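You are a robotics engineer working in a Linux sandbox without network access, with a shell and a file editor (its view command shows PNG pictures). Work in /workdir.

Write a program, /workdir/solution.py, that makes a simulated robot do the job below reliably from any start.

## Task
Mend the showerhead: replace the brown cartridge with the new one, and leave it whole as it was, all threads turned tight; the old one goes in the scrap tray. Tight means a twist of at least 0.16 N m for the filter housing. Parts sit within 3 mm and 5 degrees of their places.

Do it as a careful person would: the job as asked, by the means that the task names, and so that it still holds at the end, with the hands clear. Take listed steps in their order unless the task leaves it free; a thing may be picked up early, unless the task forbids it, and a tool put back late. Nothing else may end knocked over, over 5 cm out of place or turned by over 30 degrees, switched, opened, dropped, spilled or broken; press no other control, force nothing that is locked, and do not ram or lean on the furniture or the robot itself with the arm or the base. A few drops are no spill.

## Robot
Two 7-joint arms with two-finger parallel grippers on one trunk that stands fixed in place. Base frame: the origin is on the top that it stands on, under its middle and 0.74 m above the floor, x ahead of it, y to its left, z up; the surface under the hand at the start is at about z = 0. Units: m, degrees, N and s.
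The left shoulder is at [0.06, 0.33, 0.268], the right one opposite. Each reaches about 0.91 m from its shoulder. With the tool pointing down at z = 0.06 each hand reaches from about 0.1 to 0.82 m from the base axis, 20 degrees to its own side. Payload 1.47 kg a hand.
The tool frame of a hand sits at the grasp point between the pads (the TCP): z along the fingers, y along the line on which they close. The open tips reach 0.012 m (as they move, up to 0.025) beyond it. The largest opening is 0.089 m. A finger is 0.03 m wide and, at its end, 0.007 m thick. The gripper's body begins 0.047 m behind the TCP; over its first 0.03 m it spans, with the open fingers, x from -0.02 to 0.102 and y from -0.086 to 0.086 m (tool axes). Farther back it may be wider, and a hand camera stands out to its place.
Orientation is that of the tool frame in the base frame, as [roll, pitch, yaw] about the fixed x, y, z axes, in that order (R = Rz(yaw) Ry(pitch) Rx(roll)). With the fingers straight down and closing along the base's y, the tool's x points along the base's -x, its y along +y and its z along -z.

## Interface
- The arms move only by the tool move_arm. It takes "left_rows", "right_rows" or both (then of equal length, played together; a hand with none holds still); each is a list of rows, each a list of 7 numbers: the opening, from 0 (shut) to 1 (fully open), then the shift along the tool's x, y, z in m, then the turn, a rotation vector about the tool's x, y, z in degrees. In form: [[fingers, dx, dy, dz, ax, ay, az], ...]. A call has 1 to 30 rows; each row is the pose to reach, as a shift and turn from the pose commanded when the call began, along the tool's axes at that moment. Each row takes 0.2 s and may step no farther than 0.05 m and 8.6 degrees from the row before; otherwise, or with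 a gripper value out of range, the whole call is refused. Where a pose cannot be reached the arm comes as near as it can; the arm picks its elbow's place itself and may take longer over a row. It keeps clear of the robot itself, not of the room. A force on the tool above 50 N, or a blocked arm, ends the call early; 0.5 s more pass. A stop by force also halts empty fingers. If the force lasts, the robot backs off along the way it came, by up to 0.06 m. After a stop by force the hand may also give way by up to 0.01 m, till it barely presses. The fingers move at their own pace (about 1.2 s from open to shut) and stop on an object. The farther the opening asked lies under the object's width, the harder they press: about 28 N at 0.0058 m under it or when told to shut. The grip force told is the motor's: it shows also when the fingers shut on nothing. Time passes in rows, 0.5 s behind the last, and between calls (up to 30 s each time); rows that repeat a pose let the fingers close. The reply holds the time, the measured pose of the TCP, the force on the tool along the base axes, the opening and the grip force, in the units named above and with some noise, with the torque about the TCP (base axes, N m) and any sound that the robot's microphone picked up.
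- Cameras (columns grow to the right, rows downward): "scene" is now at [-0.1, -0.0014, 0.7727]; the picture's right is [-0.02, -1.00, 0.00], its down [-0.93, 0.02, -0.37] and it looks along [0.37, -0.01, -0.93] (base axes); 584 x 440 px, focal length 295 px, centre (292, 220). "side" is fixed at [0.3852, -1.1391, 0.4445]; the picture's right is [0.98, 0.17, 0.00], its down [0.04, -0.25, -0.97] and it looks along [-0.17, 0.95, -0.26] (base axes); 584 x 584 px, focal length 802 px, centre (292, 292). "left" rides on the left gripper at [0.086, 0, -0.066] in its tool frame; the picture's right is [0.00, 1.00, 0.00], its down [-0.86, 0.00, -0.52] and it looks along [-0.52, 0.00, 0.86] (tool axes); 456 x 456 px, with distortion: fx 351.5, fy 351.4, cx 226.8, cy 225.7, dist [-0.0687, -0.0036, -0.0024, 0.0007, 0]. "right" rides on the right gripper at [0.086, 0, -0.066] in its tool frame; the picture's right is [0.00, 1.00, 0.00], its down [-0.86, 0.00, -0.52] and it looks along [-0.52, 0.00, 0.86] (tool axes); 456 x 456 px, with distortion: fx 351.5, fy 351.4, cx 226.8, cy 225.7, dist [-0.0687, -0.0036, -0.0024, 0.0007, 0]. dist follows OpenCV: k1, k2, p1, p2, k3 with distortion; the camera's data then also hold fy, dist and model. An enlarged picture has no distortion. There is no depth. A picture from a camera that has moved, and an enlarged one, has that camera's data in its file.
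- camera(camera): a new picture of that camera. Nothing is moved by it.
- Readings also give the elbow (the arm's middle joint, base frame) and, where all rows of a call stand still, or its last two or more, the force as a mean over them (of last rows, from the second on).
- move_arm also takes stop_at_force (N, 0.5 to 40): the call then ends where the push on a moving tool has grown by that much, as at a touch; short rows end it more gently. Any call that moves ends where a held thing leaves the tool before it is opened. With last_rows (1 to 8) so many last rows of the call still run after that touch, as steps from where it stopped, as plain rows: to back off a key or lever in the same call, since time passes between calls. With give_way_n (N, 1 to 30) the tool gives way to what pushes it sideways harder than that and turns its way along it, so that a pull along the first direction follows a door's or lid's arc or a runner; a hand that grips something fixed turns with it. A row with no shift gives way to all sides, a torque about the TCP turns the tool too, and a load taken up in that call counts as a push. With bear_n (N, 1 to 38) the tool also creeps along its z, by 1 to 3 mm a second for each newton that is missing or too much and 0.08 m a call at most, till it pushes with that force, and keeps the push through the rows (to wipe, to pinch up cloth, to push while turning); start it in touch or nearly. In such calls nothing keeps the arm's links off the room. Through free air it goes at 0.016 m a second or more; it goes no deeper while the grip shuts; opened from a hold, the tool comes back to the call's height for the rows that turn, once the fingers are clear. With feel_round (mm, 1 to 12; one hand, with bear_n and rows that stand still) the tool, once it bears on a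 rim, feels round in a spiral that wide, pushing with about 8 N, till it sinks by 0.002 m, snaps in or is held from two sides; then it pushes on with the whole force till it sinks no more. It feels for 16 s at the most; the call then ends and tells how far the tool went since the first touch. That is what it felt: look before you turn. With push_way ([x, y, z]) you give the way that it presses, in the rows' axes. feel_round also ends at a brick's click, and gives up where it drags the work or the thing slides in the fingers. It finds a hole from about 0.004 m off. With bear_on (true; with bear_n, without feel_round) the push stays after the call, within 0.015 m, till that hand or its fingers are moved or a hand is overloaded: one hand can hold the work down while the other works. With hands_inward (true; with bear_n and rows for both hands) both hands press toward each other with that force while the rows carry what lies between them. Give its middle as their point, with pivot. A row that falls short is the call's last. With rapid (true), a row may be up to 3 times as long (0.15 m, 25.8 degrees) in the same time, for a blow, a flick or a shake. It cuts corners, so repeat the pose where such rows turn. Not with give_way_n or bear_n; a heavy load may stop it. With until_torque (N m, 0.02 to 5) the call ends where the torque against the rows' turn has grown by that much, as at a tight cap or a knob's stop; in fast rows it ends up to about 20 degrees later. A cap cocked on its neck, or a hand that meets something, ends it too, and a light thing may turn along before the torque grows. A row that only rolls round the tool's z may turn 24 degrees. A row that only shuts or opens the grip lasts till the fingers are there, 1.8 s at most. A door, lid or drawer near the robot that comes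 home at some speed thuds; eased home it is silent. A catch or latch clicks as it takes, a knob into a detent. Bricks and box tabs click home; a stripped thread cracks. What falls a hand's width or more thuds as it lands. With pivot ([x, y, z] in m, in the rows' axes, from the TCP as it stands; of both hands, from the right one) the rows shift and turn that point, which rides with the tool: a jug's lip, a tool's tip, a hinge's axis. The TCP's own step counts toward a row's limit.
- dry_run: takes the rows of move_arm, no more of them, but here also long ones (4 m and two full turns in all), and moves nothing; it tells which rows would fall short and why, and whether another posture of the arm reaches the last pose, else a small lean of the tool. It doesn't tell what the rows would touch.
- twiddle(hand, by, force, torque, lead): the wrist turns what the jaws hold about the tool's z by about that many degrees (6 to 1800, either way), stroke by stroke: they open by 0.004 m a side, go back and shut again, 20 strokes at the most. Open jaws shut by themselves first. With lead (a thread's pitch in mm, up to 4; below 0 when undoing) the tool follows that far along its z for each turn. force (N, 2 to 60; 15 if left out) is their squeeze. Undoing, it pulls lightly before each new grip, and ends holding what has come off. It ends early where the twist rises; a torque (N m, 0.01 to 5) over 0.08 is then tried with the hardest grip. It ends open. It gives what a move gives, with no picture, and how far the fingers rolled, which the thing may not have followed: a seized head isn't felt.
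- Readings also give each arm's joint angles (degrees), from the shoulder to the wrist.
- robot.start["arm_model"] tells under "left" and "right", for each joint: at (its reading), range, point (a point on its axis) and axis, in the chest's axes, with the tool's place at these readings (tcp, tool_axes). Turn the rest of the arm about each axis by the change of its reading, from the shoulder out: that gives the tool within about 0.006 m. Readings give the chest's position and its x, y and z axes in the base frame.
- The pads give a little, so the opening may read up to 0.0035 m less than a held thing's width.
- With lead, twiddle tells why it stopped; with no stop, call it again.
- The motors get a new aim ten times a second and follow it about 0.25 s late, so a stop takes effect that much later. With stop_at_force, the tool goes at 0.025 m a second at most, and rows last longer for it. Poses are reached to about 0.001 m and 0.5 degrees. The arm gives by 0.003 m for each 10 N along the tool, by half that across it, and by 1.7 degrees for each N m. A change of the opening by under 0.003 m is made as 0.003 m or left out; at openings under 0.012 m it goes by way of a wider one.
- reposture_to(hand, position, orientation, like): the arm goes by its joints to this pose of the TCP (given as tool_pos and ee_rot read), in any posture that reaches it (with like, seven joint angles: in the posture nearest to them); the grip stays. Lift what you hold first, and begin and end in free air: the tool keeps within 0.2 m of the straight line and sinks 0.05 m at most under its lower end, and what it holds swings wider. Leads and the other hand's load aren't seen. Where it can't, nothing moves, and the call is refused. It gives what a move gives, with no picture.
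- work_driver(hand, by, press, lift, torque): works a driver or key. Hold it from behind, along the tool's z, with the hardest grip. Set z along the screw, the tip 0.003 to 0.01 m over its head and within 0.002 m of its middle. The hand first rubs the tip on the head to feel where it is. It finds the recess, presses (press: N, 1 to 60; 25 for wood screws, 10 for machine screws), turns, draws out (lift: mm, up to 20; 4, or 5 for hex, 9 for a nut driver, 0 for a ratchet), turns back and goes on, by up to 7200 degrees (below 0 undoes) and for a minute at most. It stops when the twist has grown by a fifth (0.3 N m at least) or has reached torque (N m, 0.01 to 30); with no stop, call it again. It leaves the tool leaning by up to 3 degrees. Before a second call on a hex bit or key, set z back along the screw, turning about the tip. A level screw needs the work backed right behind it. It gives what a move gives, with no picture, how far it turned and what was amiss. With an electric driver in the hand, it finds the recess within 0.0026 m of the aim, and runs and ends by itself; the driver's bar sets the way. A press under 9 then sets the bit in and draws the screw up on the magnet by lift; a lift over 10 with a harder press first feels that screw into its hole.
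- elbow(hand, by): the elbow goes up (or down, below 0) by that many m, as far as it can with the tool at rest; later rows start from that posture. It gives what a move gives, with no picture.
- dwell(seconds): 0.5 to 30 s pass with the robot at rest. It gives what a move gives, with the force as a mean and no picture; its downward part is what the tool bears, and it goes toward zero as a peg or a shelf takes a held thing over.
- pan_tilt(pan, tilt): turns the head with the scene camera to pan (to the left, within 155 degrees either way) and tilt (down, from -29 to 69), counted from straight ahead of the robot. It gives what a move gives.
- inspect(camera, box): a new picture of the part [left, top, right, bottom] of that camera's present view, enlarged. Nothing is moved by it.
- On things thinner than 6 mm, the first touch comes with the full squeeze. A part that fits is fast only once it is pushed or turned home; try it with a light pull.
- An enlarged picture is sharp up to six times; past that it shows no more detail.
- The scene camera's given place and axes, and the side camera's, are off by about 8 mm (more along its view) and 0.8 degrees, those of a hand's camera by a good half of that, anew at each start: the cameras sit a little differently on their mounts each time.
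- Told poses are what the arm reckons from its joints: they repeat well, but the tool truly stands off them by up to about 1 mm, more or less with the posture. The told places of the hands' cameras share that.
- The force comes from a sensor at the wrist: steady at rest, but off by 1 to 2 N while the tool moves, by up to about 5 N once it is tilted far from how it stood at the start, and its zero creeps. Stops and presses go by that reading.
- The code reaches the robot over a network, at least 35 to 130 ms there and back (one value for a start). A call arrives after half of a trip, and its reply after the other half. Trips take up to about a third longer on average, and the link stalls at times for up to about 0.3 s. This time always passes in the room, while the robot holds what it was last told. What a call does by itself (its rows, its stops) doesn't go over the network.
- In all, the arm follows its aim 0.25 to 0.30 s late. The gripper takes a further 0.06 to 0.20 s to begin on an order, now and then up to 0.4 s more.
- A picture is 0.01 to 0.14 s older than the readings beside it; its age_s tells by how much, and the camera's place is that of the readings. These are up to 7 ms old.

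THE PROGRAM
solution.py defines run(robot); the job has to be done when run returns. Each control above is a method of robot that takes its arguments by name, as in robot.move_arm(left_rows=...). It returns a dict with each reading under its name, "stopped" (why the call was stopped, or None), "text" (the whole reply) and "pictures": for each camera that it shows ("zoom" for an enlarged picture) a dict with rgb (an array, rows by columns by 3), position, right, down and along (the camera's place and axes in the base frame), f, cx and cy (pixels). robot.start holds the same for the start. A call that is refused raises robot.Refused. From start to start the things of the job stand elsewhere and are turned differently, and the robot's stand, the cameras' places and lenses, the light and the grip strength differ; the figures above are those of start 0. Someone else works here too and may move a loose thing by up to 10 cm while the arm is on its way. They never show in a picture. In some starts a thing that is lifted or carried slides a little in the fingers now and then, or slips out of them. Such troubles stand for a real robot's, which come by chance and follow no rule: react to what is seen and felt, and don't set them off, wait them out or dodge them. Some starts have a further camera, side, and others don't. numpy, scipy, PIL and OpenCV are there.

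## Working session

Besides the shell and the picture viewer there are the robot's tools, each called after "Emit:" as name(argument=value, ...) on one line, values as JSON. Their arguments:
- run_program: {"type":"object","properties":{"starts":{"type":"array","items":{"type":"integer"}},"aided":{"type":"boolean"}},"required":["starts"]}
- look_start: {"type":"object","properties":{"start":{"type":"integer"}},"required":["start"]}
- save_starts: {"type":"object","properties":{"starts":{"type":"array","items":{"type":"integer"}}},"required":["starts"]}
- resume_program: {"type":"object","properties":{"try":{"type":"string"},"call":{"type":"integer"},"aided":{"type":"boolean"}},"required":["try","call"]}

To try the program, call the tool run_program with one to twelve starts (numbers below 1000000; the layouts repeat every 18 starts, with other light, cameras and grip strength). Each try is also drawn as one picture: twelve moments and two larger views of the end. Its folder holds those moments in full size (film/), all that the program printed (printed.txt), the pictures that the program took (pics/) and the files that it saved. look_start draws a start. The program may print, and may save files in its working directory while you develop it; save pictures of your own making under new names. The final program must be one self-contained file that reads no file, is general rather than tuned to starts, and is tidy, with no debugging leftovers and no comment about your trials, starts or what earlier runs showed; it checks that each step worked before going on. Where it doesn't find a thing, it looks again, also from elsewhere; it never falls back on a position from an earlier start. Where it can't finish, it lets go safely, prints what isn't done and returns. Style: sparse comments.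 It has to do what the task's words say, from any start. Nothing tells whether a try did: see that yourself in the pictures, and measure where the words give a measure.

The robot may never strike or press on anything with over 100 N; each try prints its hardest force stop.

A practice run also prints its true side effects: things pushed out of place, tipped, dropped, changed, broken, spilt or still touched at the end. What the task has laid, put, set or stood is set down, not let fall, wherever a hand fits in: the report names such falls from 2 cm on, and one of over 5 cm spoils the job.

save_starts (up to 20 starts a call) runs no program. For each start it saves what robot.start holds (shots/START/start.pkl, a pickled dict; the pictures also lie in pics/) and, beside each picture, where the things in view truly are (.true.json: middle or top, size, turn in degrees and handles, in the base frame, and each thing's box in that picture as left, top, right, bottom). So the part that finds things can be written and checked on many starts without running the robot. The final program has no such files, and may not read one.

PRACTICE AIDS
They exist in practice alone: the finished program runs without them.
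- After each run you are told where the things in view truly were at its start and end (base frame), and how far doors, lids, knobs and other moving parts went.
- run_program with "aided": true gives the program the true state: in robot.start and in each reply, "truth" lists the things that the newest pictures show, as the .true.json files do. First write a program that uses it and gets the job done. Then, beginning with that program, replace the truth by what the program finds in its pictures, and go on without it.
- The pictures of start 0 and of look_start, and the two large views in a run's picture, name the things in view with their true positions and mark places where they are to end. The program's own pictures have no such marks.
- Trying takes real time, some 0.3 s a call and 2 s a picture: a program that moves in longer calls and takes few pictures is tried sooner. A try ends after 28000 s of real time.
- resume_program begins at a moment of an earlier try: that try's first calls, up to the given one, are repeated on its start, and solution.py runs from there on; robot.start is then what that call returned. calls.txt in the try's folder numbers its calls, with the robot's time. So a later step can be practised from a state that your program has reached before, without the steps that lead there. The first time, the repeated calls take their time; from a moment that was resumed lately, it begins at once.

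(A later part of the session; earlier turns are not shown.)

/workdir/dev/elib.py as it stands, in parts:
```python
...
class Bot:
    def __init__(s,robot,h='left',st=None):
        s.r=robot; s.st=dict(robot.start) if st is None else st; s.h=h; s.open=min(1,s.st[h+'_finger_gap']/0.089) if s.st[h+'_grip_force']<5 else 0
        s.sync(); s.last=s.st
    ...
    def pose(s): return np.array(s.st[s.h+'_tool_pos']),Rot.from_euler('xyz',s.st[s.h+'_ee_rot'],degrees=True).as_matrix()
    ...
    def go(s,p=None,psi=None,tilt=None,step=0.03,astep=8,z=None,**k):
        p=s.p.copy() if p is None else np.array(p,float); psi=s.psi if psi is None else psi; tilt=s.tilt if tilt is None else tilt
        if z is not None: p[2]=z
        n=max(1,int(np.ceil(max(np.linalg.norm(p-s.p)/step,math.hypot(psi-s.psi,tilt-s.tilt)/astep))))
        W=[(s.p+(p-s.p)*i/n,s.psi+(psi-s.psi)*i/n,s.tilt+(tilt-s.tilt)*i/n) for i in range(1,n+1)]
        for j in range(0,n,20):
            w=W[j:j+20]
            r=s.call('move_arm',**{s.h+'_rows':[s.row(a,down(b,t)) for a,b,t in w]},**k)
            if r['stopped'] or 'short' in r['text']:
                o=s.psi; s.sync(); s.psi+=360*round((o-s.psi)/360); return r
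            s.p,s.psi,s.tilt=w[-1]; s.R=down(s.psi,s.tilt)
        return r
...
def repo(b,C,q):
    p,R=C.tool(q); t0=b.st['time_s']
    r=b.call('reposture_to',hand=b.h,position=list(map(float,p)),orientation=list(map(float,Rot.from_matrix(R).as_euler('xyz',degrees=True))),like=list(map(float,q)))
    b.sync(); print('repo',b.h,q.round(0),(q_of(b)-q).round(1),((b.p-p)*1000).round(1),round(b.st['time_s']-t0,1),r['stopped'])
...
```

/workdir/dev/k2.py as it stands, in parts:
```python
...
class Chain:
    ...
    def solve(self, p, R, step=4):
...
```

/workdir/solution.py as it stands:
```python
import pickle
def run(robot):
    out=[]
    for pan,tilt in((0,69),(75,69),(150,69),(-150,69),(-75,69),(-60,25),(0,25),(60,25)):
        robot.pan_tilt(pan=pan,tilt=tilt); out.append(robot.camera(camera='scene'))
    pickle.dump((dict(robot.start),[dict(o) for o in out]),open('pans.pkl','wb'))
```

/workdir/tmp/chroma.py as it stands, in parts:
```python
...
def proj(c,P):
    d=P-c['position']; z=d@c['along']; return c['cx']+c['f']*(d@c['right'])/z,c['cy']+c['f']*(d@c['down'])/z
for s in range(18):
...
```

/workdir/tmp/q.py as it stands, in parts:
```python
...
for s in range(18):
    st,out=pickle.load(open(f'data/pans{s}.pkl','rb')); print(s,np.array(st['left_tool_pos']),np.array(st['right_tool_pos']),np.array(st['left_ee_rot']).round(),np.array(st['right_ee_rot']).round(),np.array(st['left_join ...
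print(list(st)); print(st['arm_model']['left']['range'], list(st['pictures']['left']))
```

View /workdir/tmp/t.png

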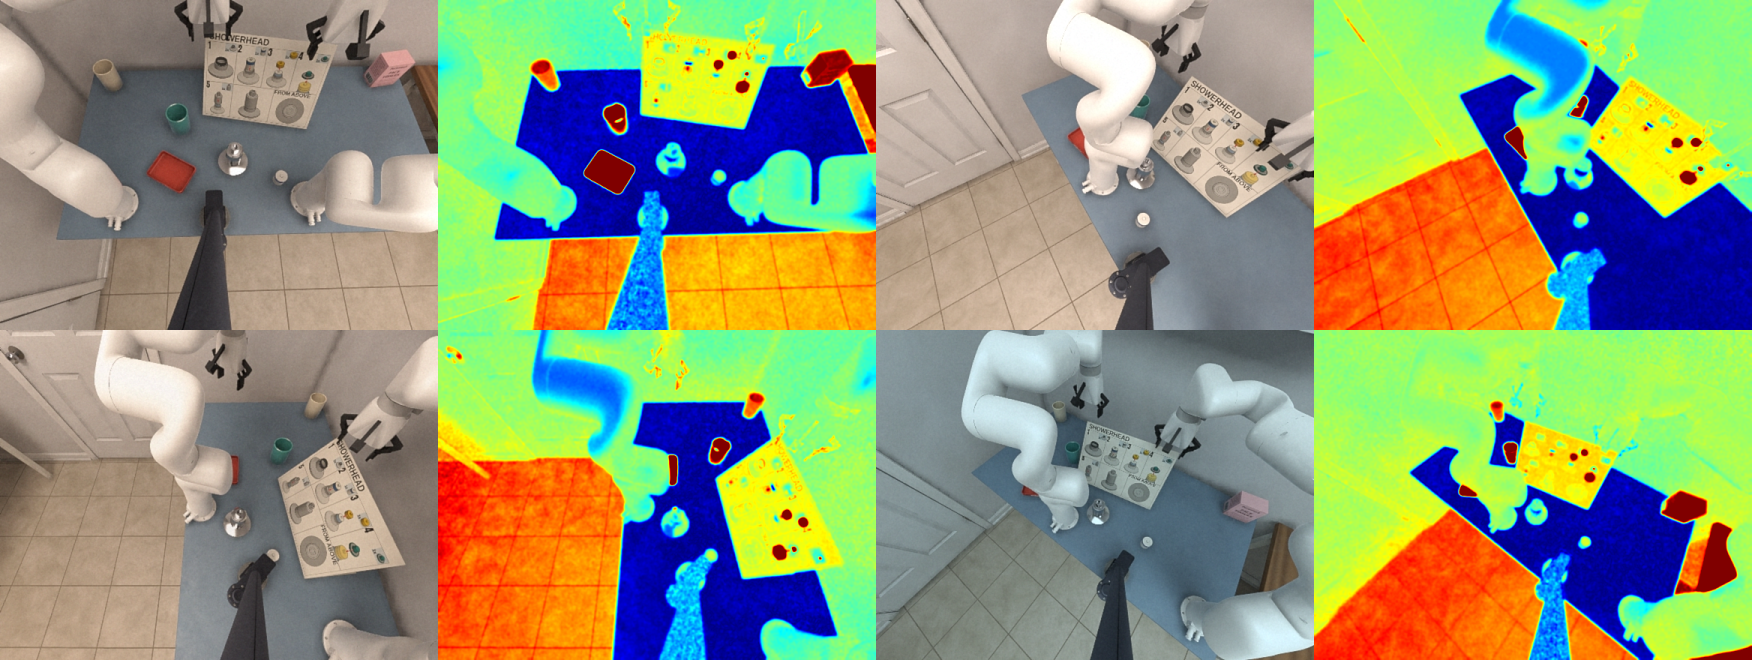

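```bash
mkdir -p /workdir/src && cd /workdir/src && cat > a_kin.py <<'E'
"""Replace the showerhead's brown cartridge with the new one and put the old one in the scrap tray."""
import math

import cv2
import numpy as np
from scipy import ndimage
from scipy.sparse.csgraph import dijkstra
from scipy.spatial.transform import Rotation


class Trouble(Exception):
    """A step did not go as planned."""


# ---------------------------------------------------------------- geometry
# A pose is [x, y, z, yaw, tilt]: the TCP, the heading of the hand camera's side and the wrist's lean that way.

def spin(axis, deg):
    a = np.radians(np.asarray(deg, float))
    i, j = (axis + 1) % 3, (axis + 2) % 3
    R = np.zeros(a.shape + (3, 3))
    R[..., axis, axis] = 1
    R[..., i, i] = R[..., j, j] = np.cos(a)
    R[..., j, i] = np.sin(a)
    R[..., i, j] = -R[..., j, i]
    return R


def apply(R, v):
    return (R @ np.asarray(v, float)[..., None])[..., 0]


def flip(R):
    return np.swapaxes(R, -1, -2)


def length(v):
    return np.sqrt((np.asarray(v) ** 2).sum(-1))


def unit(v):
    return v / np.maximum(length(v), 1e-9)[..., None]


def wrap(deg):
    return (deg + 180) % 360 - 180


def heading(deg):
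    return np.stack([np.cos(np.radians(deg)), np.sin(np.radians(deg))], -1)


def at_height(xy, z):
    xy = np.asarray(xy, float)
    shape = np.broadcast_shapes(xy.shape[:-1], np.shape(z))
    return np.concatenate([np.broadcast_to(xy, shape + (2,)), np.broadcast_to(z, shape)[..., None]], -1)


def attitude(pose):
    return spin(2, pose[..., 3]) @ np.diag([1.0, -1, -1]) @ spin(1, -pose[..., 4])


def between(a, b, step, turn):
    """Evenly spaced poses after a, up to b."""
    d = np.asarray(b, float) - a
    count = max(1, math.ceil(max(length(d[..., :3]).max() / step, length(d[..., 3:]).max() / turn)))
    return [a + d * (i + 1) / count for i in range(count)]


def beads(*capsules):
    """Balls [x, y, z, radius] that fill capsules (end, end, radius)."""
    balls = []
    for a, b, r in capsules:
        count = 1 + math.ceil(math.dist(a, b) / max(r, 0.025))
        balls += [[*p, r] for p in np.linspace(a, b, count)]
    return np.array(balls)


def gap_to(balls, others):
    """The gap from each ball to the nearest of the others."""
    p, o = balls[..., :3].reshape(-1, 3).astype(np.float32), others[:, :3].astype(np.float32)
    squares = (p * p).sum(1)[:, None] + (o * o).sum(1) - 2 * p @ o.T
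    gaps = (np.sqrt(np.maximum(squares, 0)) - others[:, 3].astype(np.float32)).min(1)
    return gaps.reshape(balls.shape[:-1]) - balls[..., 3]


# ---------------------------------------------------------------- the robot's build

OPENING, PALM = 0.089, 0.047
UPPER, FORE, WRIST = np.array([0.0525, 0, 0.293]), np.array([-0.0775, 0, 0.3425]), np.array([-0.076, 0, 0.2468])
TOOL = np.diag([-1.0, -1, 1])
LINKS = {
    1: beads(((0, .075, 0), (0, .075, .11), .05), ((0, .035, .12), (0, 0, .12), .048), ((0, 0, .17), (0, 0, .17), .048)),
    2: beads(((0, 0, .22), (.026, 0, .256), .048), ((.0525, 0, .293), (.0525, -.08, .293), .047)),
    3: beads(((-.026, -.08, .032), (-.052, -.08, .065), .045), ((-.0775, -.08, .097), (-.0775, 0, .107), .045)),
    4: beads(((0, 0, -.19), (0, 0, -.105), .044), ((0, .013, -.07), (0, .04, 0), .04)),
    5: beads(((0, 0, 0), (-.038, 0, 0), .042), ((-.076, 0, -.015), (-.076, 0, .085), .04)),
}
HAND = beads(*[((0, s * .018, -.13), (0, s * .018, -.08), .034) for s in (1, -1)],
             *[((0, s * .067, -.06), (0, s * .052, -.041), .014) for s in (1, -1)],
             ((.091, 0, -.084), (.091, 0, -.084), .021), ((-.043, 0, -.09), (-.043, 0, -.112), .022),
             *[((0, s * .04, -.016), (0, s * .038, .008), .014) for s in (1, -1)])
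FINGER_BALLS = 4
PEDESTALS = [((.06, y, .03), (.06, y, .28), .05) for y in (.33, -.33)]
MAST = [((0, 0, 0), (0, 0, .04), .048), ((-.07, 0, .1), (.045, 0, .1), .03), ((0, 0, .1), (-.16, 0, .72), .03)]
TRUNK = beads(*PEDESTALS, *MAST)
TRUNK_BERTH = beads(*[(a, b, r + .022) for a, b, r in PEDESTALS], *MAST)


class Chain:
    """Kinematics of one arm, for arrays of postures."""

    def __init__(self, side, limits):
        self.side, self.limits = side, np.array(limits)
        self.sign = -1 if side == "left" else 1
        self.shoulder = np.array([0.06, -0.33 * self.sign, 0.268])
        self.shells = {k: b * [1, self.sign, 1, 1] for k, b in LINKS.items()} | {6: HAND * [-1, -1, 1, 1]}
        self.link = np.concatenate([[k] * len(b) for k, b in self.shells.items()])

    def frames(self, q):
        R, o, turns, origins = np.eye(3), self.shoulder + np.zeros(q.shape[:-1] + (3,)), [], []
        for i in range(7):
            o = o + R @ {3: UPPER, 4: FORE, 6: WRIST}.get(i, np.zeros(3))
            R = R @ (spin(1, q[..., i]) if i % 2 else spin(2, self.sign * q[..., i]))
            turns.append(R)
            origins.append(o)
        return turns, origins

    def tool(self, q):
        turns, origins = self.frames(q)
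        return origins[6], turns[6] @ TOOL

    def balls(self, q):
        turns, origins = self.frames(q)
        centres = np.concatenate([origins[k][..., None, :] + b[:, :3] @ flip(turns[k]) for k, b in self.shells.items()], -2)
        radii = np.concatenate([b[:, 3:] for b in self.shells.values()])
        return np.concatenate([centres, np.broadcast_to(radii, centres.shape[:-1] + (1,))], -1)

    def slack(self, q):
        return np.minimum(q - self.limits[:, 0], self.limits[:, 1] - q).min(-1)

    def postures(self, poses, step=6):
        """The postures that reach the poses, each with the number of its pose."""
        q7 = np.arange(-156, 157, step, dtype=float)
        R6 = (attitude(poses) @ TOOL)[:, None] @ spin(2, -self.sign * q7)
        d = poses[:, None, :3] - R6 @ WRIST - self.shoulder
        lu, lf = length(UPPER), length(FORE)
        with np.errstate(invalid="ignore", divide="ignore"):
            q4 = np.arccos(((d * d).sum(-1) - lu ** 2 - lf ** 2) / (2 * lu * lf))
            q4 += math.atan2(UPPER[0], UPPER[2]) - math.atan2(FORE[0], FORE[2])
            bend = spin(1, np.degrees(q4))
            e1 = unit(UPPER + bend @ FORE)
            e2 = np.broadcast_to([0.0, 1, 0], e1.shape)
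            e3, E1 = np.cross(e1, e2), unit(d)
            k = (E1 * R6[..., 1]).sum(-1)
            n = unit(R6[..., 1] - k[..., None] * E1)
            swivel = np.arccos(-(bend[..., 2] * e1).sum(-1) * k / ((bend[..., 2] * e3).sum(-1) * np.sqrt(1 - k * k)))
        found = []
        for way in (1, -1):
            E3 = np.cos(swivel)[..., None] * n + way * np.sin(swivel)[..., None] * np.cross(E1, n)
            S = np.stack([E1, np.cross(E3, E1), E3], -1) @ np.stack([e1, e2, e3], -2)
            M = flip(S @ bend) @ R6
            for lean in (1, -1):
                found.append(np.degrees(np.stack([
                    self.sign * np.arctan2(lean * S[..., 1, 2], lean * S[..., 0, 2]),
                    lean * np.arccos(np.clip(S[..., 2, 2], -1, 1)),
                    self.sign * np.arctan2(lean * S[..., 2, 1], -lean * S[..., 2, 0]), q4,
                    self.sign * np.arctan2(-M[..., 0, 1], M[..., 1, 1]), np.arctan2(-M[..., 2, 0], M[..., 2, 2]),
                    np.radians(q7) + 0 * q4], -1)))
        q = np.concatenate(found, 1)
        usable = self.slack(q) > 10
        return q[usable], np.nonzero(usable)[0]

    def follow(self, q, pose):
        """The posture that a short straight move to the pose ends in."""
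        p, R = pose[..., :3], attitude(pose)
        for _ in range(2):
            turns, origins = self.frames(q)
            axes = np.stack([turns[i][..., 1] if i % 2 else self.sign * turns[i][..., 2] for i in range(7)], -2)
            J = flip(np.concatenate([np.cross(axes, origins[6][..., None, :] - np.stack(origins, -2)), axes], -1))
            error = np.concatenate([p - origins[6], 0.5 * np.cross(flip(turns[6] @ TOOL), flip(R)).sum(-2)], -1)
            q = q + np.degrees(apply(flip(J), np.linalg.solve(J @ flip(J) + 1e-5 * np.eye(6), error[..., None])[..., 0]))
        return q


class Arm(Chain):
    """One arm of the robot, with the pose that it was last told."""

    def __init__(self, robot, readings, side):
        super().__init__(side, robot.start["arm_model"][side]["range"])
        self.robot, self.readings = robot, readings
        self.opening, self.pose, self.zero = OPENING, np.zeros(5), np.zeros(3)
        self.sync()

    def read(self, name):
        return np.array(self.readings[f"{self.side}_{name}"])

    @property
    def q(self):
        return self.read("joint angles")

    @property
    def place(self):
        return self.read("tool_pos")

    @property
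    def turn(self):
        return Rotation.from_euler("xyz", self.read("ee_rot"), degrees=True).as_matrix()

    @property
    def force(self):
        return self.read("force") - self.zero

    def call(self, control, **arguments):
        try:
            reply = getattr(self.robot, control)(**arguments)
        except self.robot.Refused as refusal:
            raise Trouble(f"{control} was refused: {refusal}") from None
        self.readings.update(reply)
        return reply

    def tare(self):
        self.call("dwell", seconds=0.6)
        self.zero = self.read("mean force")

    def sync(self):
        self.aim = self.turn
        yaw = math.degrees(math.atan2(self.aim[0, 1], -self.aim[1, 1]))
        tilt = math.degrees(math.atan2(-self.aim[2, 0], -self.aim[2, 2]))
        place = self.place - self.force * [0.00015, 0.00015, 0.0003]
        self.pose = np.array([*place, self.pose[3] + wrap(yaw - self.pose[3]), tilt])

    def go(self, goal, step=0.025, turn=8.0, **guard):
        """Move in a straight line. Tells whether the hand got there without a stop."""
        poses = between(self.pose, goal, step, turn)
        batch = int(160 / max(turn, 8))
        for i in range(0, len(poses), batch):
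            rows = [[self.opening / OPENING, *(self.aim.T @ (p[:3] - self.pose[:3])).tolist(),
                     *Rotation.from_matrix(self.aim.T @ attitude(p)).as_rotvec(degrees=True).tolist()]
                    for p in poses[i:i + batch]]
            reply = self.call("move_arm", **{f"{self.side}_rows": rows}, **guard)
            self.pose = poses[i:i + batch][-1]
            self.aim = attitude(self.pose)
            if reply["stopped"] or "short" in reply["text"]:
                self.sync()
                return False
        return True

    def shift(self, x=0.0, y=0.0, z=0.0, yaw=0.0, **options):
        return self.go(self.pose + [x, y, z, yaw, 0], **options)

    def grip(self, opening):
        """Drive the fingers to an opening; gives the gap that they come to."""
        self.opening = opening
        self.call("move_arm", **{f"{self.side}_rows": [[opening / OPENING, 0, 0, 0, 0, 0, 0]] * 2})
        return float(self.read("finger_gap"))

    def repose(self, q):
        place, turn = self.tool(q)
        angles = Rotation.from_matrix(turn).as_euler("xyz", degrees=True)
        reply = self.call("reposture_to", hand=self.side, position=place.tolist(), orientation=angles.tolist(), like=q.tolist())
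        self.zero = self.read("force")
        self.sync()
        if reply["stopped"]:
            raise Trouble(f"the {self.side} arm was stopped: {reply['stopped']}")
E
cat > b_view.py <<'E'


# ---------------------------------------------------------------- seeing

class View:
    """A picture with its camera's place, and what of it the robot hides."""

    def __init__(self, name, picture, body):
        self.name = name
        self.lens = np.array([[picture["f"], 0, picture["cx"]], [0, picture.get("fy", picture["f"]), picture["cy"]], [0, 0, 1]])
        self.place = np.array(picture["position"], float)
        self.axes = np.array([picture["right"], picture["down"], picture["along"]], float)
        self.rgb = np.asarray(picture["rgb"], np.float32)
        if picture.get("dist") is not None:
            self.rgb = cv2.undistort(self.rgb, self.lens, np.array(picture["dist"], float))
        logs = np.log(cv2.GaussianBlur(self.rgb, (0, 0), 1.2) + 6)
        red, green, blue = np.moveaxis(logs, -1, 0)
        self.tone = np.dstack([blue - red, 2 * green - red - blue, logs.mean(-1)])
        self.hidden = np.zeros(red.shape, np.float32)
        pixels, depths = self.project(body[:, :3])
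        for (u, v), depth, radius in zip(pixels, depths, body[:, 3]):
            if depth > 0.13:
                cv2.circle(self.hidden, (int(u), int(v)), int(self.lens[0, 0] * radius / depth), 1, -1)
        self.table = None

    def project(self, points):
        p = (points - self.place) @ (self.lens @ self.axes).T
        depth = p[..., 2]
        return np.where(depth[..., None] > 0.02, p[..., :2] / np.maximum(depth, 0.02)[..., None], -1e4), depth

    def sample(self, image, points, outside=0.0):
        pixels = self.project(points)[0].reshape(-1, 2).astype(np.float32)
        padded = np.resize(pixels, (len(pixels) // 1000 + 1, 1000, 2))
        values = cv2.remap(image, padded, None, cv2.INTER_LINEAR, borderValue=(outside,) * 4)
        return values.reshape(-1, *image.shape[2:])[:len(pixels)].reshape(points.shape[:-1] + image.shape[2:])

    def shows(self, points):
        return self.sample(self.hidden, points, 1.0) < 0.5

    def mark_table(self, tone):
        """Mark the pixels that have the table's tone; tint is each pixel's difference from it."""
        self.tint = self.tone - np.float32(tone)
        alike = (length(self.tint[..., :2]) < 0.11) & (self.tint[..., 2] > -0.8) & (self.tint[..., 2] < 0.55)
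        self.table = cv2.morphologyEx(np.float32(alike), cv2.MORPH_OPEN, np.ones((3, 3)))


CELL, TALLEST = 0.01, 0.28
GRID = np.stack(np.meshgrid(np.arange(-0.8, 1.0, CELL), np.arange(-1.1, 1.1, CELL), indexing="ij"), -1)
LEVELS = np.arange(0, 0.42, CELL)


class Room:
    """The table, the walls round it and how high the unknown things on it may be."""

    def __init__(self, views):
        self.bound = np.full(GRID.shape[:2], TALLEST)
        self.looks = np.zeros(GRID.shape[:2])
        self.top = np.ones(GRID.shape[:2], bool)
        for view in views:
            self.carve(view)
        labels, _ = ndimage.label(ndimage.binary_opening(self.bound == 0, iterations=2))
        sizes = np.bincount(labels.ravel())
        centre, size, angle = cv2.minAreaRect(np.float32(GRID[(labels > 0) & (sizes[labels] > 0.05 * sizes[1:].max())]))
        if size[0] < size[1]:
            size, angle = size[::-1], angle + 90
        self.normals = heading(angle + np.array([90, 270, 0, 180]))
        self.edges = self.normals @ centre + np.repeat(size[::-1], 2) / 2 + CELL
        beyond = GRID @ self.normals.T - self.edges
        self.top = (beyond < 0).all(-1)
        # The floor, unlike the wall, is strongly tinted; it lies beyond the open one of the long edges.
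        tints = []
        for edge in (0, 1):
            strip = at_height(GRID[(abs(beyond[..., edge] - 0.1) < 0.05) & (beyond[..., 2:] < -0.2).all(-1)], 0)
            seen = np.concatenate([length(v.sample(v.tint, strip)[v.shows(strip), :2]) for v in views])
            tints.append(np.median(seen) if len(seen) else 0)
        self.front = int(np.argmax(tints))
        self.walls = self.edges + [0, 0, 0.04, 0.04]
        self.walls[self.front] += 0.4
        self.apron = (beyond[..., self.front] > -0.02) & (beyond[..., 2:] < 0).all(-1)
        self.settle([])

    def carve(self, view):
        """Whatever lies before a pixel of bare table is air."""
        bare = cv2.erode(view.table * (1 - view.hidden), np.ones((3, 3)), borderValue=0)
        cells = self.top & (self.bound > 0)
        points = at_height(GRID[cells][:, None], LEVELS[LEVELS < TALLEST])
        air = view.sample(bare, points) > 0.9
        self.bound[cells] = np.minimum(self.bound[cells], np.where(air, points[..., 2], TALLEST).min(1))

    def settle(self, posts):
        """Work out the distance to the unknown things; what the posts (x, y, radius, top) explain is left out."""
        self.height = np.where(self.apron, 0, np.where(self.top, self.bound, TALLEST))
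        for x, y, radius, top in posts:
            away = length(GRID - [x, y]) - radius
            self.height[(away < 0.015) | (away < 0.05) & (self.height < top + 0.03)] = 0
        for (x, y, _), _, radius in PEDESTALS + MAST[:2]:
            self.height[length(GRID - [x, y]) < radius + 0.04] = 0
        self.height[~ndimage.binary_opening(self.height > 0, np.ones((2, 2)))] = 0
        self.height = ndimage.grey_closing(self.height, 3)
        self.distance = ndimage.distance_transform_edt(LEVELS >= self.height[..., None] - 1e-6, CELL) - CELL / 2
        self.space = ndimage.distance_transform_edt(self.top & (self.height == 0), CELL)

    def gaps(self, balls):
        """The gap from each ball to the unknown things, the walls and the shelf over the table."""
        x, y, z, radius = np.moveaxis(balls, -1, 0)
        index = [(x - GRID[0, 0, 0]) / CELL, (y - GRID[0, 0, 1]) / CELL, z / CELL]
        things = ndimage.map_coordinates(self.distance, index, order=1, mode="nearest") + np.maximum(z - LEVELS[-1], 0)
        walls = self.walls - balls[..., :2] @ self.normals.T
        back = walls[..., 1 - self.front]
        shelf = np.hypot(np.maximum(back - 0.15, 0), np.maximum(np.where(back < 0.08, 0.57, 0.63) - z, 0))
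        return np.minimum(np.minimum(things, shelf), walls.min(-1)) - radius
E
cd .. && cat > tmp/t_room.py <<'E'
import sys,pickle,time
exec(open('src/a_kin.py').read()+open('src/b_view.py').read())
np.set_printoptions(precision=3,suppress=True)
ims=[]
for s in range(18):
    st,out=pickle.load(open(f'data/pans{s}.pkl','rb')); t0=time.time()
    C={h:Chain(h,st['arm_model'][h]['range']) for h in('left','right')}
    body=np.vstack([TRUNK]+[C[h].balls(np.array(st[h+'_joint angles'])) for h in C])
    V=[View('scene',o['pictures']['scene'],body) for o in out[:5]]
    P=at_height(GRID[(abs(GRID[...,0]-0.1)<0.12)&(abs(GRID[...,1])<0.3)],0)
    tone=np.median(np.concatenate([v.sample(v.tone,P)[v.shows(P)] for v in V]),0)
    for v in V: v.mark_table(tone)
    R=Room(V)
    print(s,'w %.3f l %.3f'%(R.edges[:2].sum(),R.edges[2:].sum()),'front',R.normals[R.front],R.edges[R.front].round(3),[R.gaps(C[h].balls(np.array(st[h+'_joint angles']))).min().round(3) for h in C],round(time.time()-t0,1))
    im=cv2.applyColorMap((R.height[::-1,::-1]/0.28*255).astype(np.uint8),cv2.COLORMAP_JET); im[~R.top[::-1,::-1]]//=2; ims.append(im)
cv2.imwrite('tmp/t.png',cv2.resize(np.vstack([np.hstack(ims[i:i+6]) for i in(0,6,12)]),None,fx=1.35,fy=1.35))
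E
python tmp/t_room.py
```

```text
0 w 0.745 l 1.385 front [-1.    -0.011] 0.071 [np.float64(0.031), np.float64(0.016)] 0.4
1 w 0.750 l 1.330 front [-1.  0.] 0.07 [np.float64(-0.019), np.float64(0.039)] 0.4
2 w 0.720 l 1.360 front [-1.  0.] 0.06 [np.float64(0.035), np.float64(0.066)] 0.3
3 w 0.740 l 1.350 front [-1.  0.] 0.07 [np.float64(0.021), np.float64(0.035)] 0.3
4 w 0.750 l 1.380 front [-1.  0.] 0.07 [np.float64(-0.014), np.float64(0.016)] 0.3
5 w 0.718 l 1.352 front [-0.712  0.702] 0.257 [np.float64(0.039), np.float64(-0.026)] 0.3
6 w 0.760 l 1.390 front [-1.  0.] 0.08 [np.float64(-0.018), np.float64(0.013)] 0.3
7 w 0.770 l 1.430 front [ 1. -0.] 0.33 [np.float64(0.021), np.float64(-0.023)] 0.3
8 w 0.729 l 1.367 front [-0.701  0.714] 0.259 [np.float64(0.044), np.float64(-0.019)] 0.3
9 w 0.750 l 1.400 front [ 1. -0.] 0.32 [np.float64(0.066), np.float64(0.015)] 0.3
10 w 0.740 l 1.390 front [-1.  0.] 0.07 [np.float64(0.002), np.float64(0.063)] 0.3
11 w 0.720 l 1.330 front [-1.  0.] 0.07 [np.float64(0.065), np.float64(0.018)] 0.3
12 w 0.730 l 1.370 front [-1.  0.] 0.06 [np.float64(0.008), np.float64(0.012)] 0.3
13 w 0.770 l 1.410 front [-1.  0.] 0.08 [np.float64(0.041), np.float64(-0.039)] 0.3
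14 w 0.760 l 1.400 front [-1.  0.] 0.07 [np.float64(-0.013), np.float64(0.033)] 0.3
15 w 0.750 l 1.370 front [-1.  0.] 0.07 [np.float64(0.017), np.float64(-0.009)] 0.3
16 w 0.740 l 1.380 front [-1.  0.] 0.07 [np.float64(-0.015), np.float64(-0.004)] 0.3
17 w 0.765 l 1.389 front [-1.    -0.011] 0.077 [np.float64(-0.022), np.float64(-0.019)] 0.4
```

View /workdir/tmp/t.png

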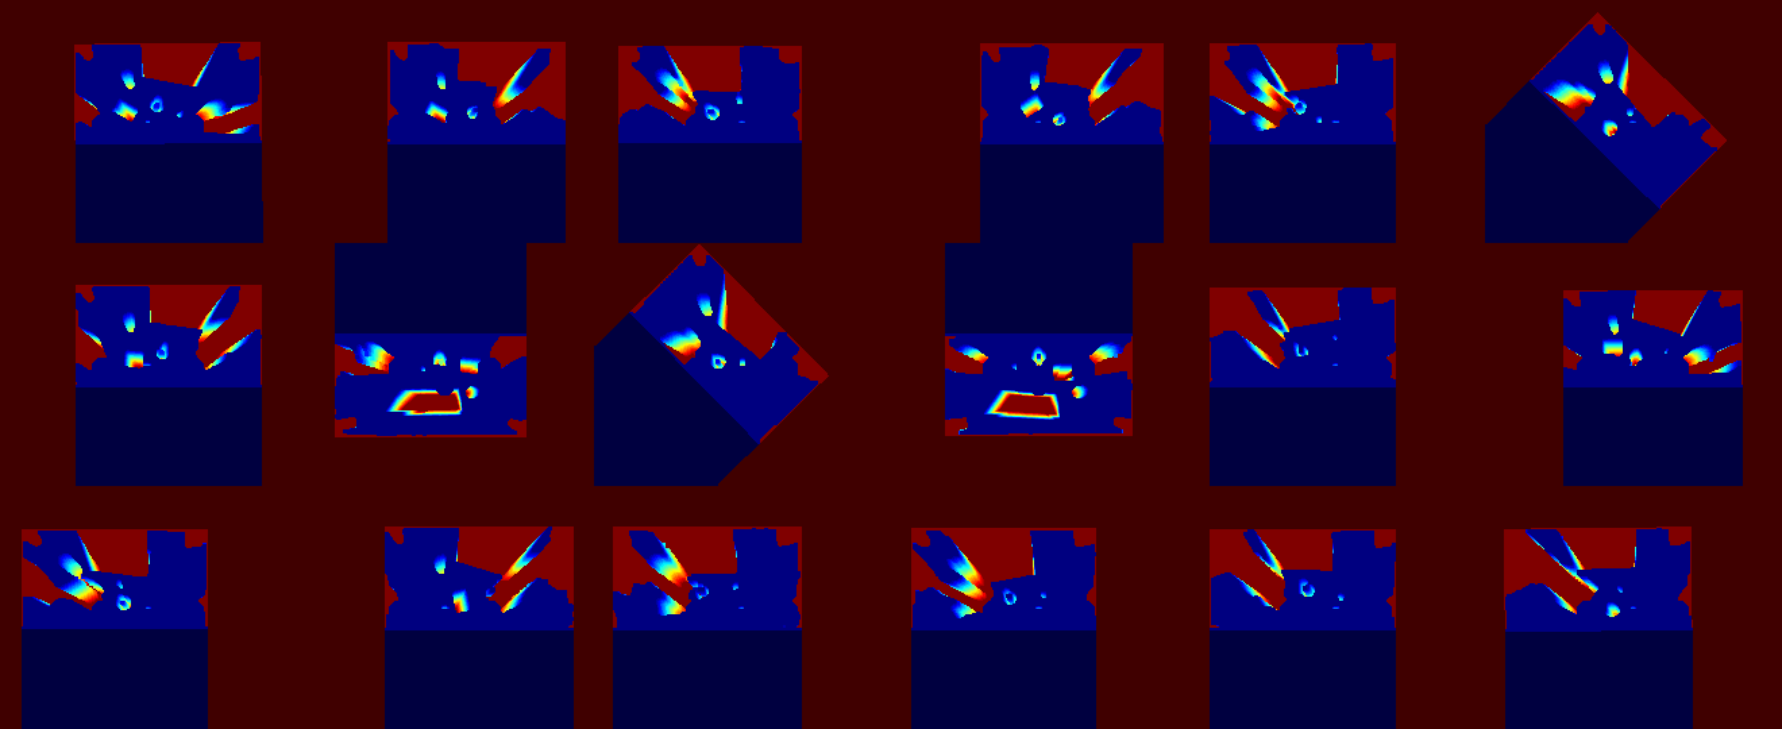

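```bash
cd /workdir/src && python - <<'E'
s=open('b_view.py').read()
s=s.replace("np.repeat(size[::-1], 2) / 2 + CELL","np.repeat(size[::-1], 2) / 2 + CELL / 2")
s=s.replace("bare = cv2.erode(view.table * (1 - view.hidden), np.ones((3, 3)), borderValue=0)","berth = 7 if view.name == \"scene\" else 5\n        bare = cv2.erode(view.table * (1 - view.hidden), np.ones((berth, berth)), borderValue=0)")
open('b_view.py','w').write(s)
E
cat > d_plan.py <<'E'


# ---------------------------------------------------------------- planning

class Planner:
    """Finds postures and ways that keep clear of the robot, the room and the parts."""

    def __init__(self, arms, room, parts):
        self.arms, self.room, self.parts = arms, room, parts
        self.random = np.random.default_rng(0)
        self.stock = {arm: self.airy_postures(arm) for arm in arms}

    def other(self, arm):
        return self.arms[arm is self.arms[0]]

    def airy_postures(self, arm):
        way, reach, z, yaw, tilt = self.random.uniform([-150, 0.2, 0.22, 0, -35], [150, 0.6, 0.42, 360, 15], (1500, 5)).T
        poses = np.column_stack([arm.shoulder[:2] + heading(way) * reach[:, None], z, yaw, tilt])
        q = arm.postures(poses, 24)[0]
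        q = q[(arm.slack(q) > 18) & (arm.frames(q)[1][3][:, 2] > 0.36)]
        q = self.random.permutation(q)[:6000]
        return q[self.margin(arm, q, alone=True) > 0.01]

    def margin(self, arm, q, skip=(), load=None, alone=False):
        """By how much the postures are clearer than they need be. alone leaves out the other arm."""
        balls = arm.balls(q)
        worst = (balls[..., :-FINGER_BALLS, 2] - balls[..., :-FINGER_BALLS, 3]).min(-1) + 0.012 * (balls[..., -1, 2] < 0.06) - 0.006
        worst = np.where(worst > 0, np.inf, worst)
        far, near = balls[..., arm.link >= 5, :], balls[..., arm.link <= 2, :]
        own = length(far[..., None, :3] - near[..., None, :, :3]) - far[..., None, 3] - near[..., None, :, 3]
        worst = np.minimum(worst, own.min((-1, -2)) - 0.018)
        moving = balls[..., arm.link >= 2, :]
        if load is not None:
            place, turn = arm.tool(q)
            carried = at_height(np.zeros(2), np.zeros(q.shape[:-1] + (len(load),)))
            carried = np.concatenate([place[..., None, :] + load[:, :3] @ flip(turn), carried[..., :1] + load[:, 3:]], -1)
            moving = np.concatenate([moving, carried], -2)
        worst = np.minimum(worst, gap_to(moving, TRUNK_BERTH).min(-1) - 0.008)
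        worst = np.minimum(worst, self.room.gaps(moving).min(-1) - 0.012)
        worst = np.minimum(worst, self.room.gaps(balls[..., arm.link == 1, :]).min(-1) + 0.01)
        for x, y, radius, top in self.posts(skip):
            aside, above = length(moving[..., :2] - [x, y]) - radius, moving[..., 2] - top
            gaps = np.hypot(np.maximum(aside, 0), np.maximum(above, 0)) - moving[..., 3]
            worst = np.minimum(worst, gaps.min(-1) - 0.008)
        other = self.other(arm)
        body = np.array([[*other.shoulder + [0, 0, 0.04], 0.06]]) if alone else other.balls(other.q)
        return np.minimum(worst, gap_to(balls, body).min(-1) - 0.022)

    def posts(self, skip=()):
        return [post for part in self.parts if part not in skip for post in part.posts()]

    def route(self, arm, goal):
        """Postures by which the empty hand gets to the goal, in straight lines of the joints."""
        ends = np.array([arm.q, goal])
        stock = self.stock[arm]
        stock = stock[np.argsort(length(stock[:, None] - ends).sum(1))]
        stock = np.concatenate([stock[:300], self.random.permutation(stock[300:])[:200]])
        strewn = np.linspace(*ends, 300) + self.random.normal(0, 18, (300, 7))
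        nodes = np.concatenate([stock, strewn[arm.slack(strewn) > 14]])
        nodes = np.concatenate([ends, nodes[self.margin(arm, nodes) > 0.025]])
        cost = (length(nodes[:, None] - nodes) + 1) ** 1.2 + 150
        least, sound = self.margin(arm, ends) - 0.003, set()
        for _ in range(700):
            before = dijkstra(cost, indices=1, return_predecessors=True)[1]
            if before[0] < 0:
                break
            way = [0]
            while way[-1] != 1:
                way.append(before[way[-1]])
            for leg in zip(way, way[1:]):
                if leg not in sound:
                    a, b = nodes[list(leg)]
                    q = np.linspace(a, b, 2 + int(abs(b - a).max() / 3))
                    needed = np.minimum((least + 0.0003 * length(q[:, None] - ends)).min(1), 0.018)
                    if (self.margin(arm, q) < needed).any():
                        cost[leg] = cost[leg[::-1]] = 0
                        break
                    sound.add(leg)
            else:
                return nodes[way]
        return None

    def travel(self, arm, goal):
        way = self.route(arm, goal)
        if way is None:
            return False
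        for a, b in zip(way, way[1:]):
            for q in np.linspace(a, b, 2 + int(abs(b - a).max() / 35))[1:]:
                arm.repose(q)
        return True
E
cat > /workdir/dev/survey.py <<'E'
import pickle,time
def run(robot):
    rd=dict(robot.start); arms=[Arm(robot,rd,s) for s in('left','right')]; log=[]
    def snap(name):
        r=robot.camera(camera=name); rd.update(r); body=np.vstack([TRUNK]+[a.balls(a.q) for a in arms])
        log.append((name,r['pictures'][name],{k:v for k,v in rd.items() if k!='pictures'})); return View(name,r['pictures'][name],body)
    V=[]
    for pan in(75,150,-150,-75,0):
        robot.pan_tilt(pan=pan,tilt=69); V.append(snap('scene'))
    P=at_height(GRID[(abs(GRID[...,0]-0.1)<0.12)&(abs(GRID[...,1])<0.3)],0)
    tone=np.median(np.concatenate([v.sample(v.tone,P)[v.shows(P)] for v in V]),0)
    for v in V: v.mark_table(tone)
    room=Room(V); t0=time.process_time(); pl=Planner(arms,room,[]); print('stock',[len(v) for v in pl.stock.values()],time.process_time()-t0)
    for a in arms:
        m=pl.margin(a,a.q); up=a.pose.copy(); up[2]=max(up[2],0.325); q=a.q
        for p in between(a.pose,up,0.02,8): q=a.follow(q,p)
        print(a.side,m.round(3),pl.margin(a,q).round(3))
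        if pl.margin(a,q)>m: a.go(up)
    zone=room.top&(GRID[...,0]>-0.06)&(GRID[...,0]<0.46)&(abs(GRID[...,1])<0.68); zone[::3]=zone[1::3]=False; zone[:,::3]=zone[:,1::3]=False
    cells=at_height(GRID[zone],0.02); want=np.ones(len(cells))
    for it in range(7):
        best=[]; t0=time.process_time()
        for a in arms:
            q=pl.stock[a]; q=q[np.argsort(length(q-a.q))[:900]]; q=q[pl.margin(a,q)>0.025][:400]
            p,R=a.tool(q); eye=p+R@[0.086,0,-0.066]; d=cells-eye[:,None]; u=unit(d); t=u@R
            depth=t@[-0.52,0,0.86]; dn=t@[-0.86,0,-0.52]/np.maximum(depth,1e-3); rt=t[...,1]/np.maximum(depth,1e-3)
            vis=(abs(dn)<0.58)&(abs(rt)<0.58)&((dn<0.1)|(abs(rt)<0.3))
            for b in TRUNK[::2]:
                w=b[:3]-eye; s=np.clip((u*w[:,None]).sum(-1),0,length(d)); vis&=length(u*s[...,None]-w[:,None])>b[3]+0.01
            val=vis*u[...,2]**2; gain=val@(want*np.where(room.height[zone]>0,2.5,1))/(1+length(q-a.q)/400)
            best+=[(gain[i],a,q[i],val[i]) for i in np.argsort(-gain)[:3]]
        for g,a,q,val in sorted(best,key=lambda b:-b[0]):
            t1=time.process_time()
            if pl.travel(a,q): break
            print('no route')
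        print(it,a.side,round(g),a.pose.round(2),(a.q-q).round(),'t %.1f %.1f'%(t1-t0,time.process_time()-t1))
        v=snap(a.side); P=at_height(GRID[room.space>0.03],0); v.mark_table(np.median(v.sample(v.tone,P)[v.shows(P)],0)); room.carve(v); room.settle([]); want*=1-0.8*val
    snap('scene')
    pickle.dump((dict(robot.start),log),open('survey.pkl','wb'))
E
cd .. && cat src/a_kin.py src/b_view.py src/d_plan.py dev/survey.py > solution.py
```

```text
(no output)
```

Emit:
run_program(starts=[8,13], aided=true)

```text
start 8: the program ran to its end; ended at 33 s after 30 calls; force stops 0; side effects: none; picture: runs/024_start8/film.png
truly, at the start (base frame, m): spray head middle [0.112, 0.174, 0.028], turned -114.0 degrees; new cartridge middle [0.105, -0.004, 0.027], turned 172.0 degrees; filter housing middle [0.112, 0.174, 0.088], turned -114.0 degrees; scrap tray top [0.267, 0.385, 0.004], turned -138.0 degrees; leaflet middle [0.34, -0.036, 0.133], turned -130.0 degrees; pen pot middle [0.492, 0.258, 0.05], turned -142.0 degrees; scrap tray middle [0.267, 0.385, 0.011], turned -138.0 degrees
truly, at the end (base frame, m): spray head middle [0.112, 0.174, 0.028], turned -114.0 degrees; new cartridge middle [0.105, -0.004, 0.027], turned 172.0 degrees; filter housing middle [0.112, 0.174, 0.088], turned -114.0 degrees; scrap tray top [0.267, 0.385, 0.004], turned -138.0 degrees; leaflet middle [0.34, -0.036, 0.133], turned -130.0 degrees; pen pot middle [0.492, 0.258, 0.05], turned -142.0 degrees
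stock [2328, 242] 0.45077400700000003
left 0.046 0.046
right -0.037 -0.045
0 left 276 [ 1.7000e-01  1.5000e-01  4.0000e-01 -2.5727e+02 -1.0000e+01] [-2. -0.  1. -0.  0.  0. -1.] t 0.4 0.0
1 left 173 [ 2.1000e-01  1.8000e-01  4.2000e-01 -3.3309e+02 -3.3900e+01] [-3. -1.  1.  0.  1. -1. -2.] t 0.4 0.0
2 left 103 [ 2.8000e-01  1.8000e-01  4.1000e-01 -2.8864e+02  1.0300e+01] [-2.  0.  1. -0.  1.  0. -1.] t 0.4 0.0
3 left 67 [ 2.800e-01  1.800e-01  4.100e-01 -2.888e+02  1.020e+01] [-2.  0.  1. -0.  1.  0. -1.] t 0.4 0.0
4 left 63 [   0.31    0.4     0.39 -255.2   -33.8 ] [-6.  1.  3.  1.  1. -2. -2.] t 0.4 0.1
5 left 38 [ 1.9e-01  1.1e-01  4.1e-01 -2.9e+02  4.8e+00] [-3.  0.  2.  0.  1.  0. -1.] t 0.4 0.0
6 left 25 [ 2.800e-01  1.800e-01  4.100e-01 -2.889e+02  1.030e+01] [-2.  0.  1.  0.  1.  0. -1.] t 0.4 0.0

start 13: the program ran to its end; ended at 44 s after 33 calls; force stops 0; side effects: none; picture: runs/024_start13/film.png
truly, at the start (base frame, m): spray head middle [0.195, -0.346, 0.028], turned -107.0 degrees; new cartridge middle [0.2, -0.459, 0.027], turned -6.0 degrees; filter housing middle [0.195, -0.346, 0.088], turned -107.0 degrees; scrap tray top [0.136, -0.121, 0.004], turned 12.0 degrees; pen pot middle [0.365, 0.03, 0.05], turned -97.0 degrees; leaflet middle [0.459, -0.3, 0.133], turned -107.0 degrees
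truly, at the end (base frame, m): spray head middle [0.195, -0.346, 0.028], turned -107.0 degrees; new cartridge middle [0.2, -0.459, 0.027], turned -6.0 degrees; filter housing middle [0.195, -0.346, 0.088], turned -107.0 degrees; scrap tray top [0.136, -0.121, 0.004], turned 12.0 degrees; scrap tray middle [0.136, -0.121, 0.011], turned 12.0 degrees; pen pot middle [0.365, 0.03, 0.05], turned -97.0 degrees
stock [619, 1960] 0.3997164670000001
left 0.015 0.015
right -0.03 -0.03
0 right 313 [  0.29  -0.46   0.39 -83.35 -13.6 ] [-0.  0. -0. -0.  0.  0. -0.] t 0.7 0.0
1 right 184 [  0.19  -0.08   0.4   17.   -31.4 ] [-0. -0.  0.  0.  0.  0. -0.] t 0.7 0.0
2 left 111 [  0.27   0.27   0.42 -70.32 -22.8 ] [ 1. -0. -0.  0. -0. -0.  0.] t 0.6 0.0
3 right 80 [  0.29  -0.5    0.39   2.8  -21.4 ] [-2.  1.  1.  0.  1. -0. -1.] t 0.6 0.1
4 left 53 [ 1.7000e-01  8.0000e-02  4.2000e-01 -1.1042e+02 -1.3400e+01] [ 14.   7.   1.   2.  -5. -10.   9.] t 0.8 0.0
5 left 41 [  0.12  -0.1    0.39 -92.3  -28.8 ] [ 5.  5.  1.  0. -4. -6.  2.] t 0.7 0.0
6 right 32 [  0.19  -0.51   0.41 -18.7  -22.2 ] [-0.  0.  0. -0.  0. -0. -0.] t 0.7 0.0
```

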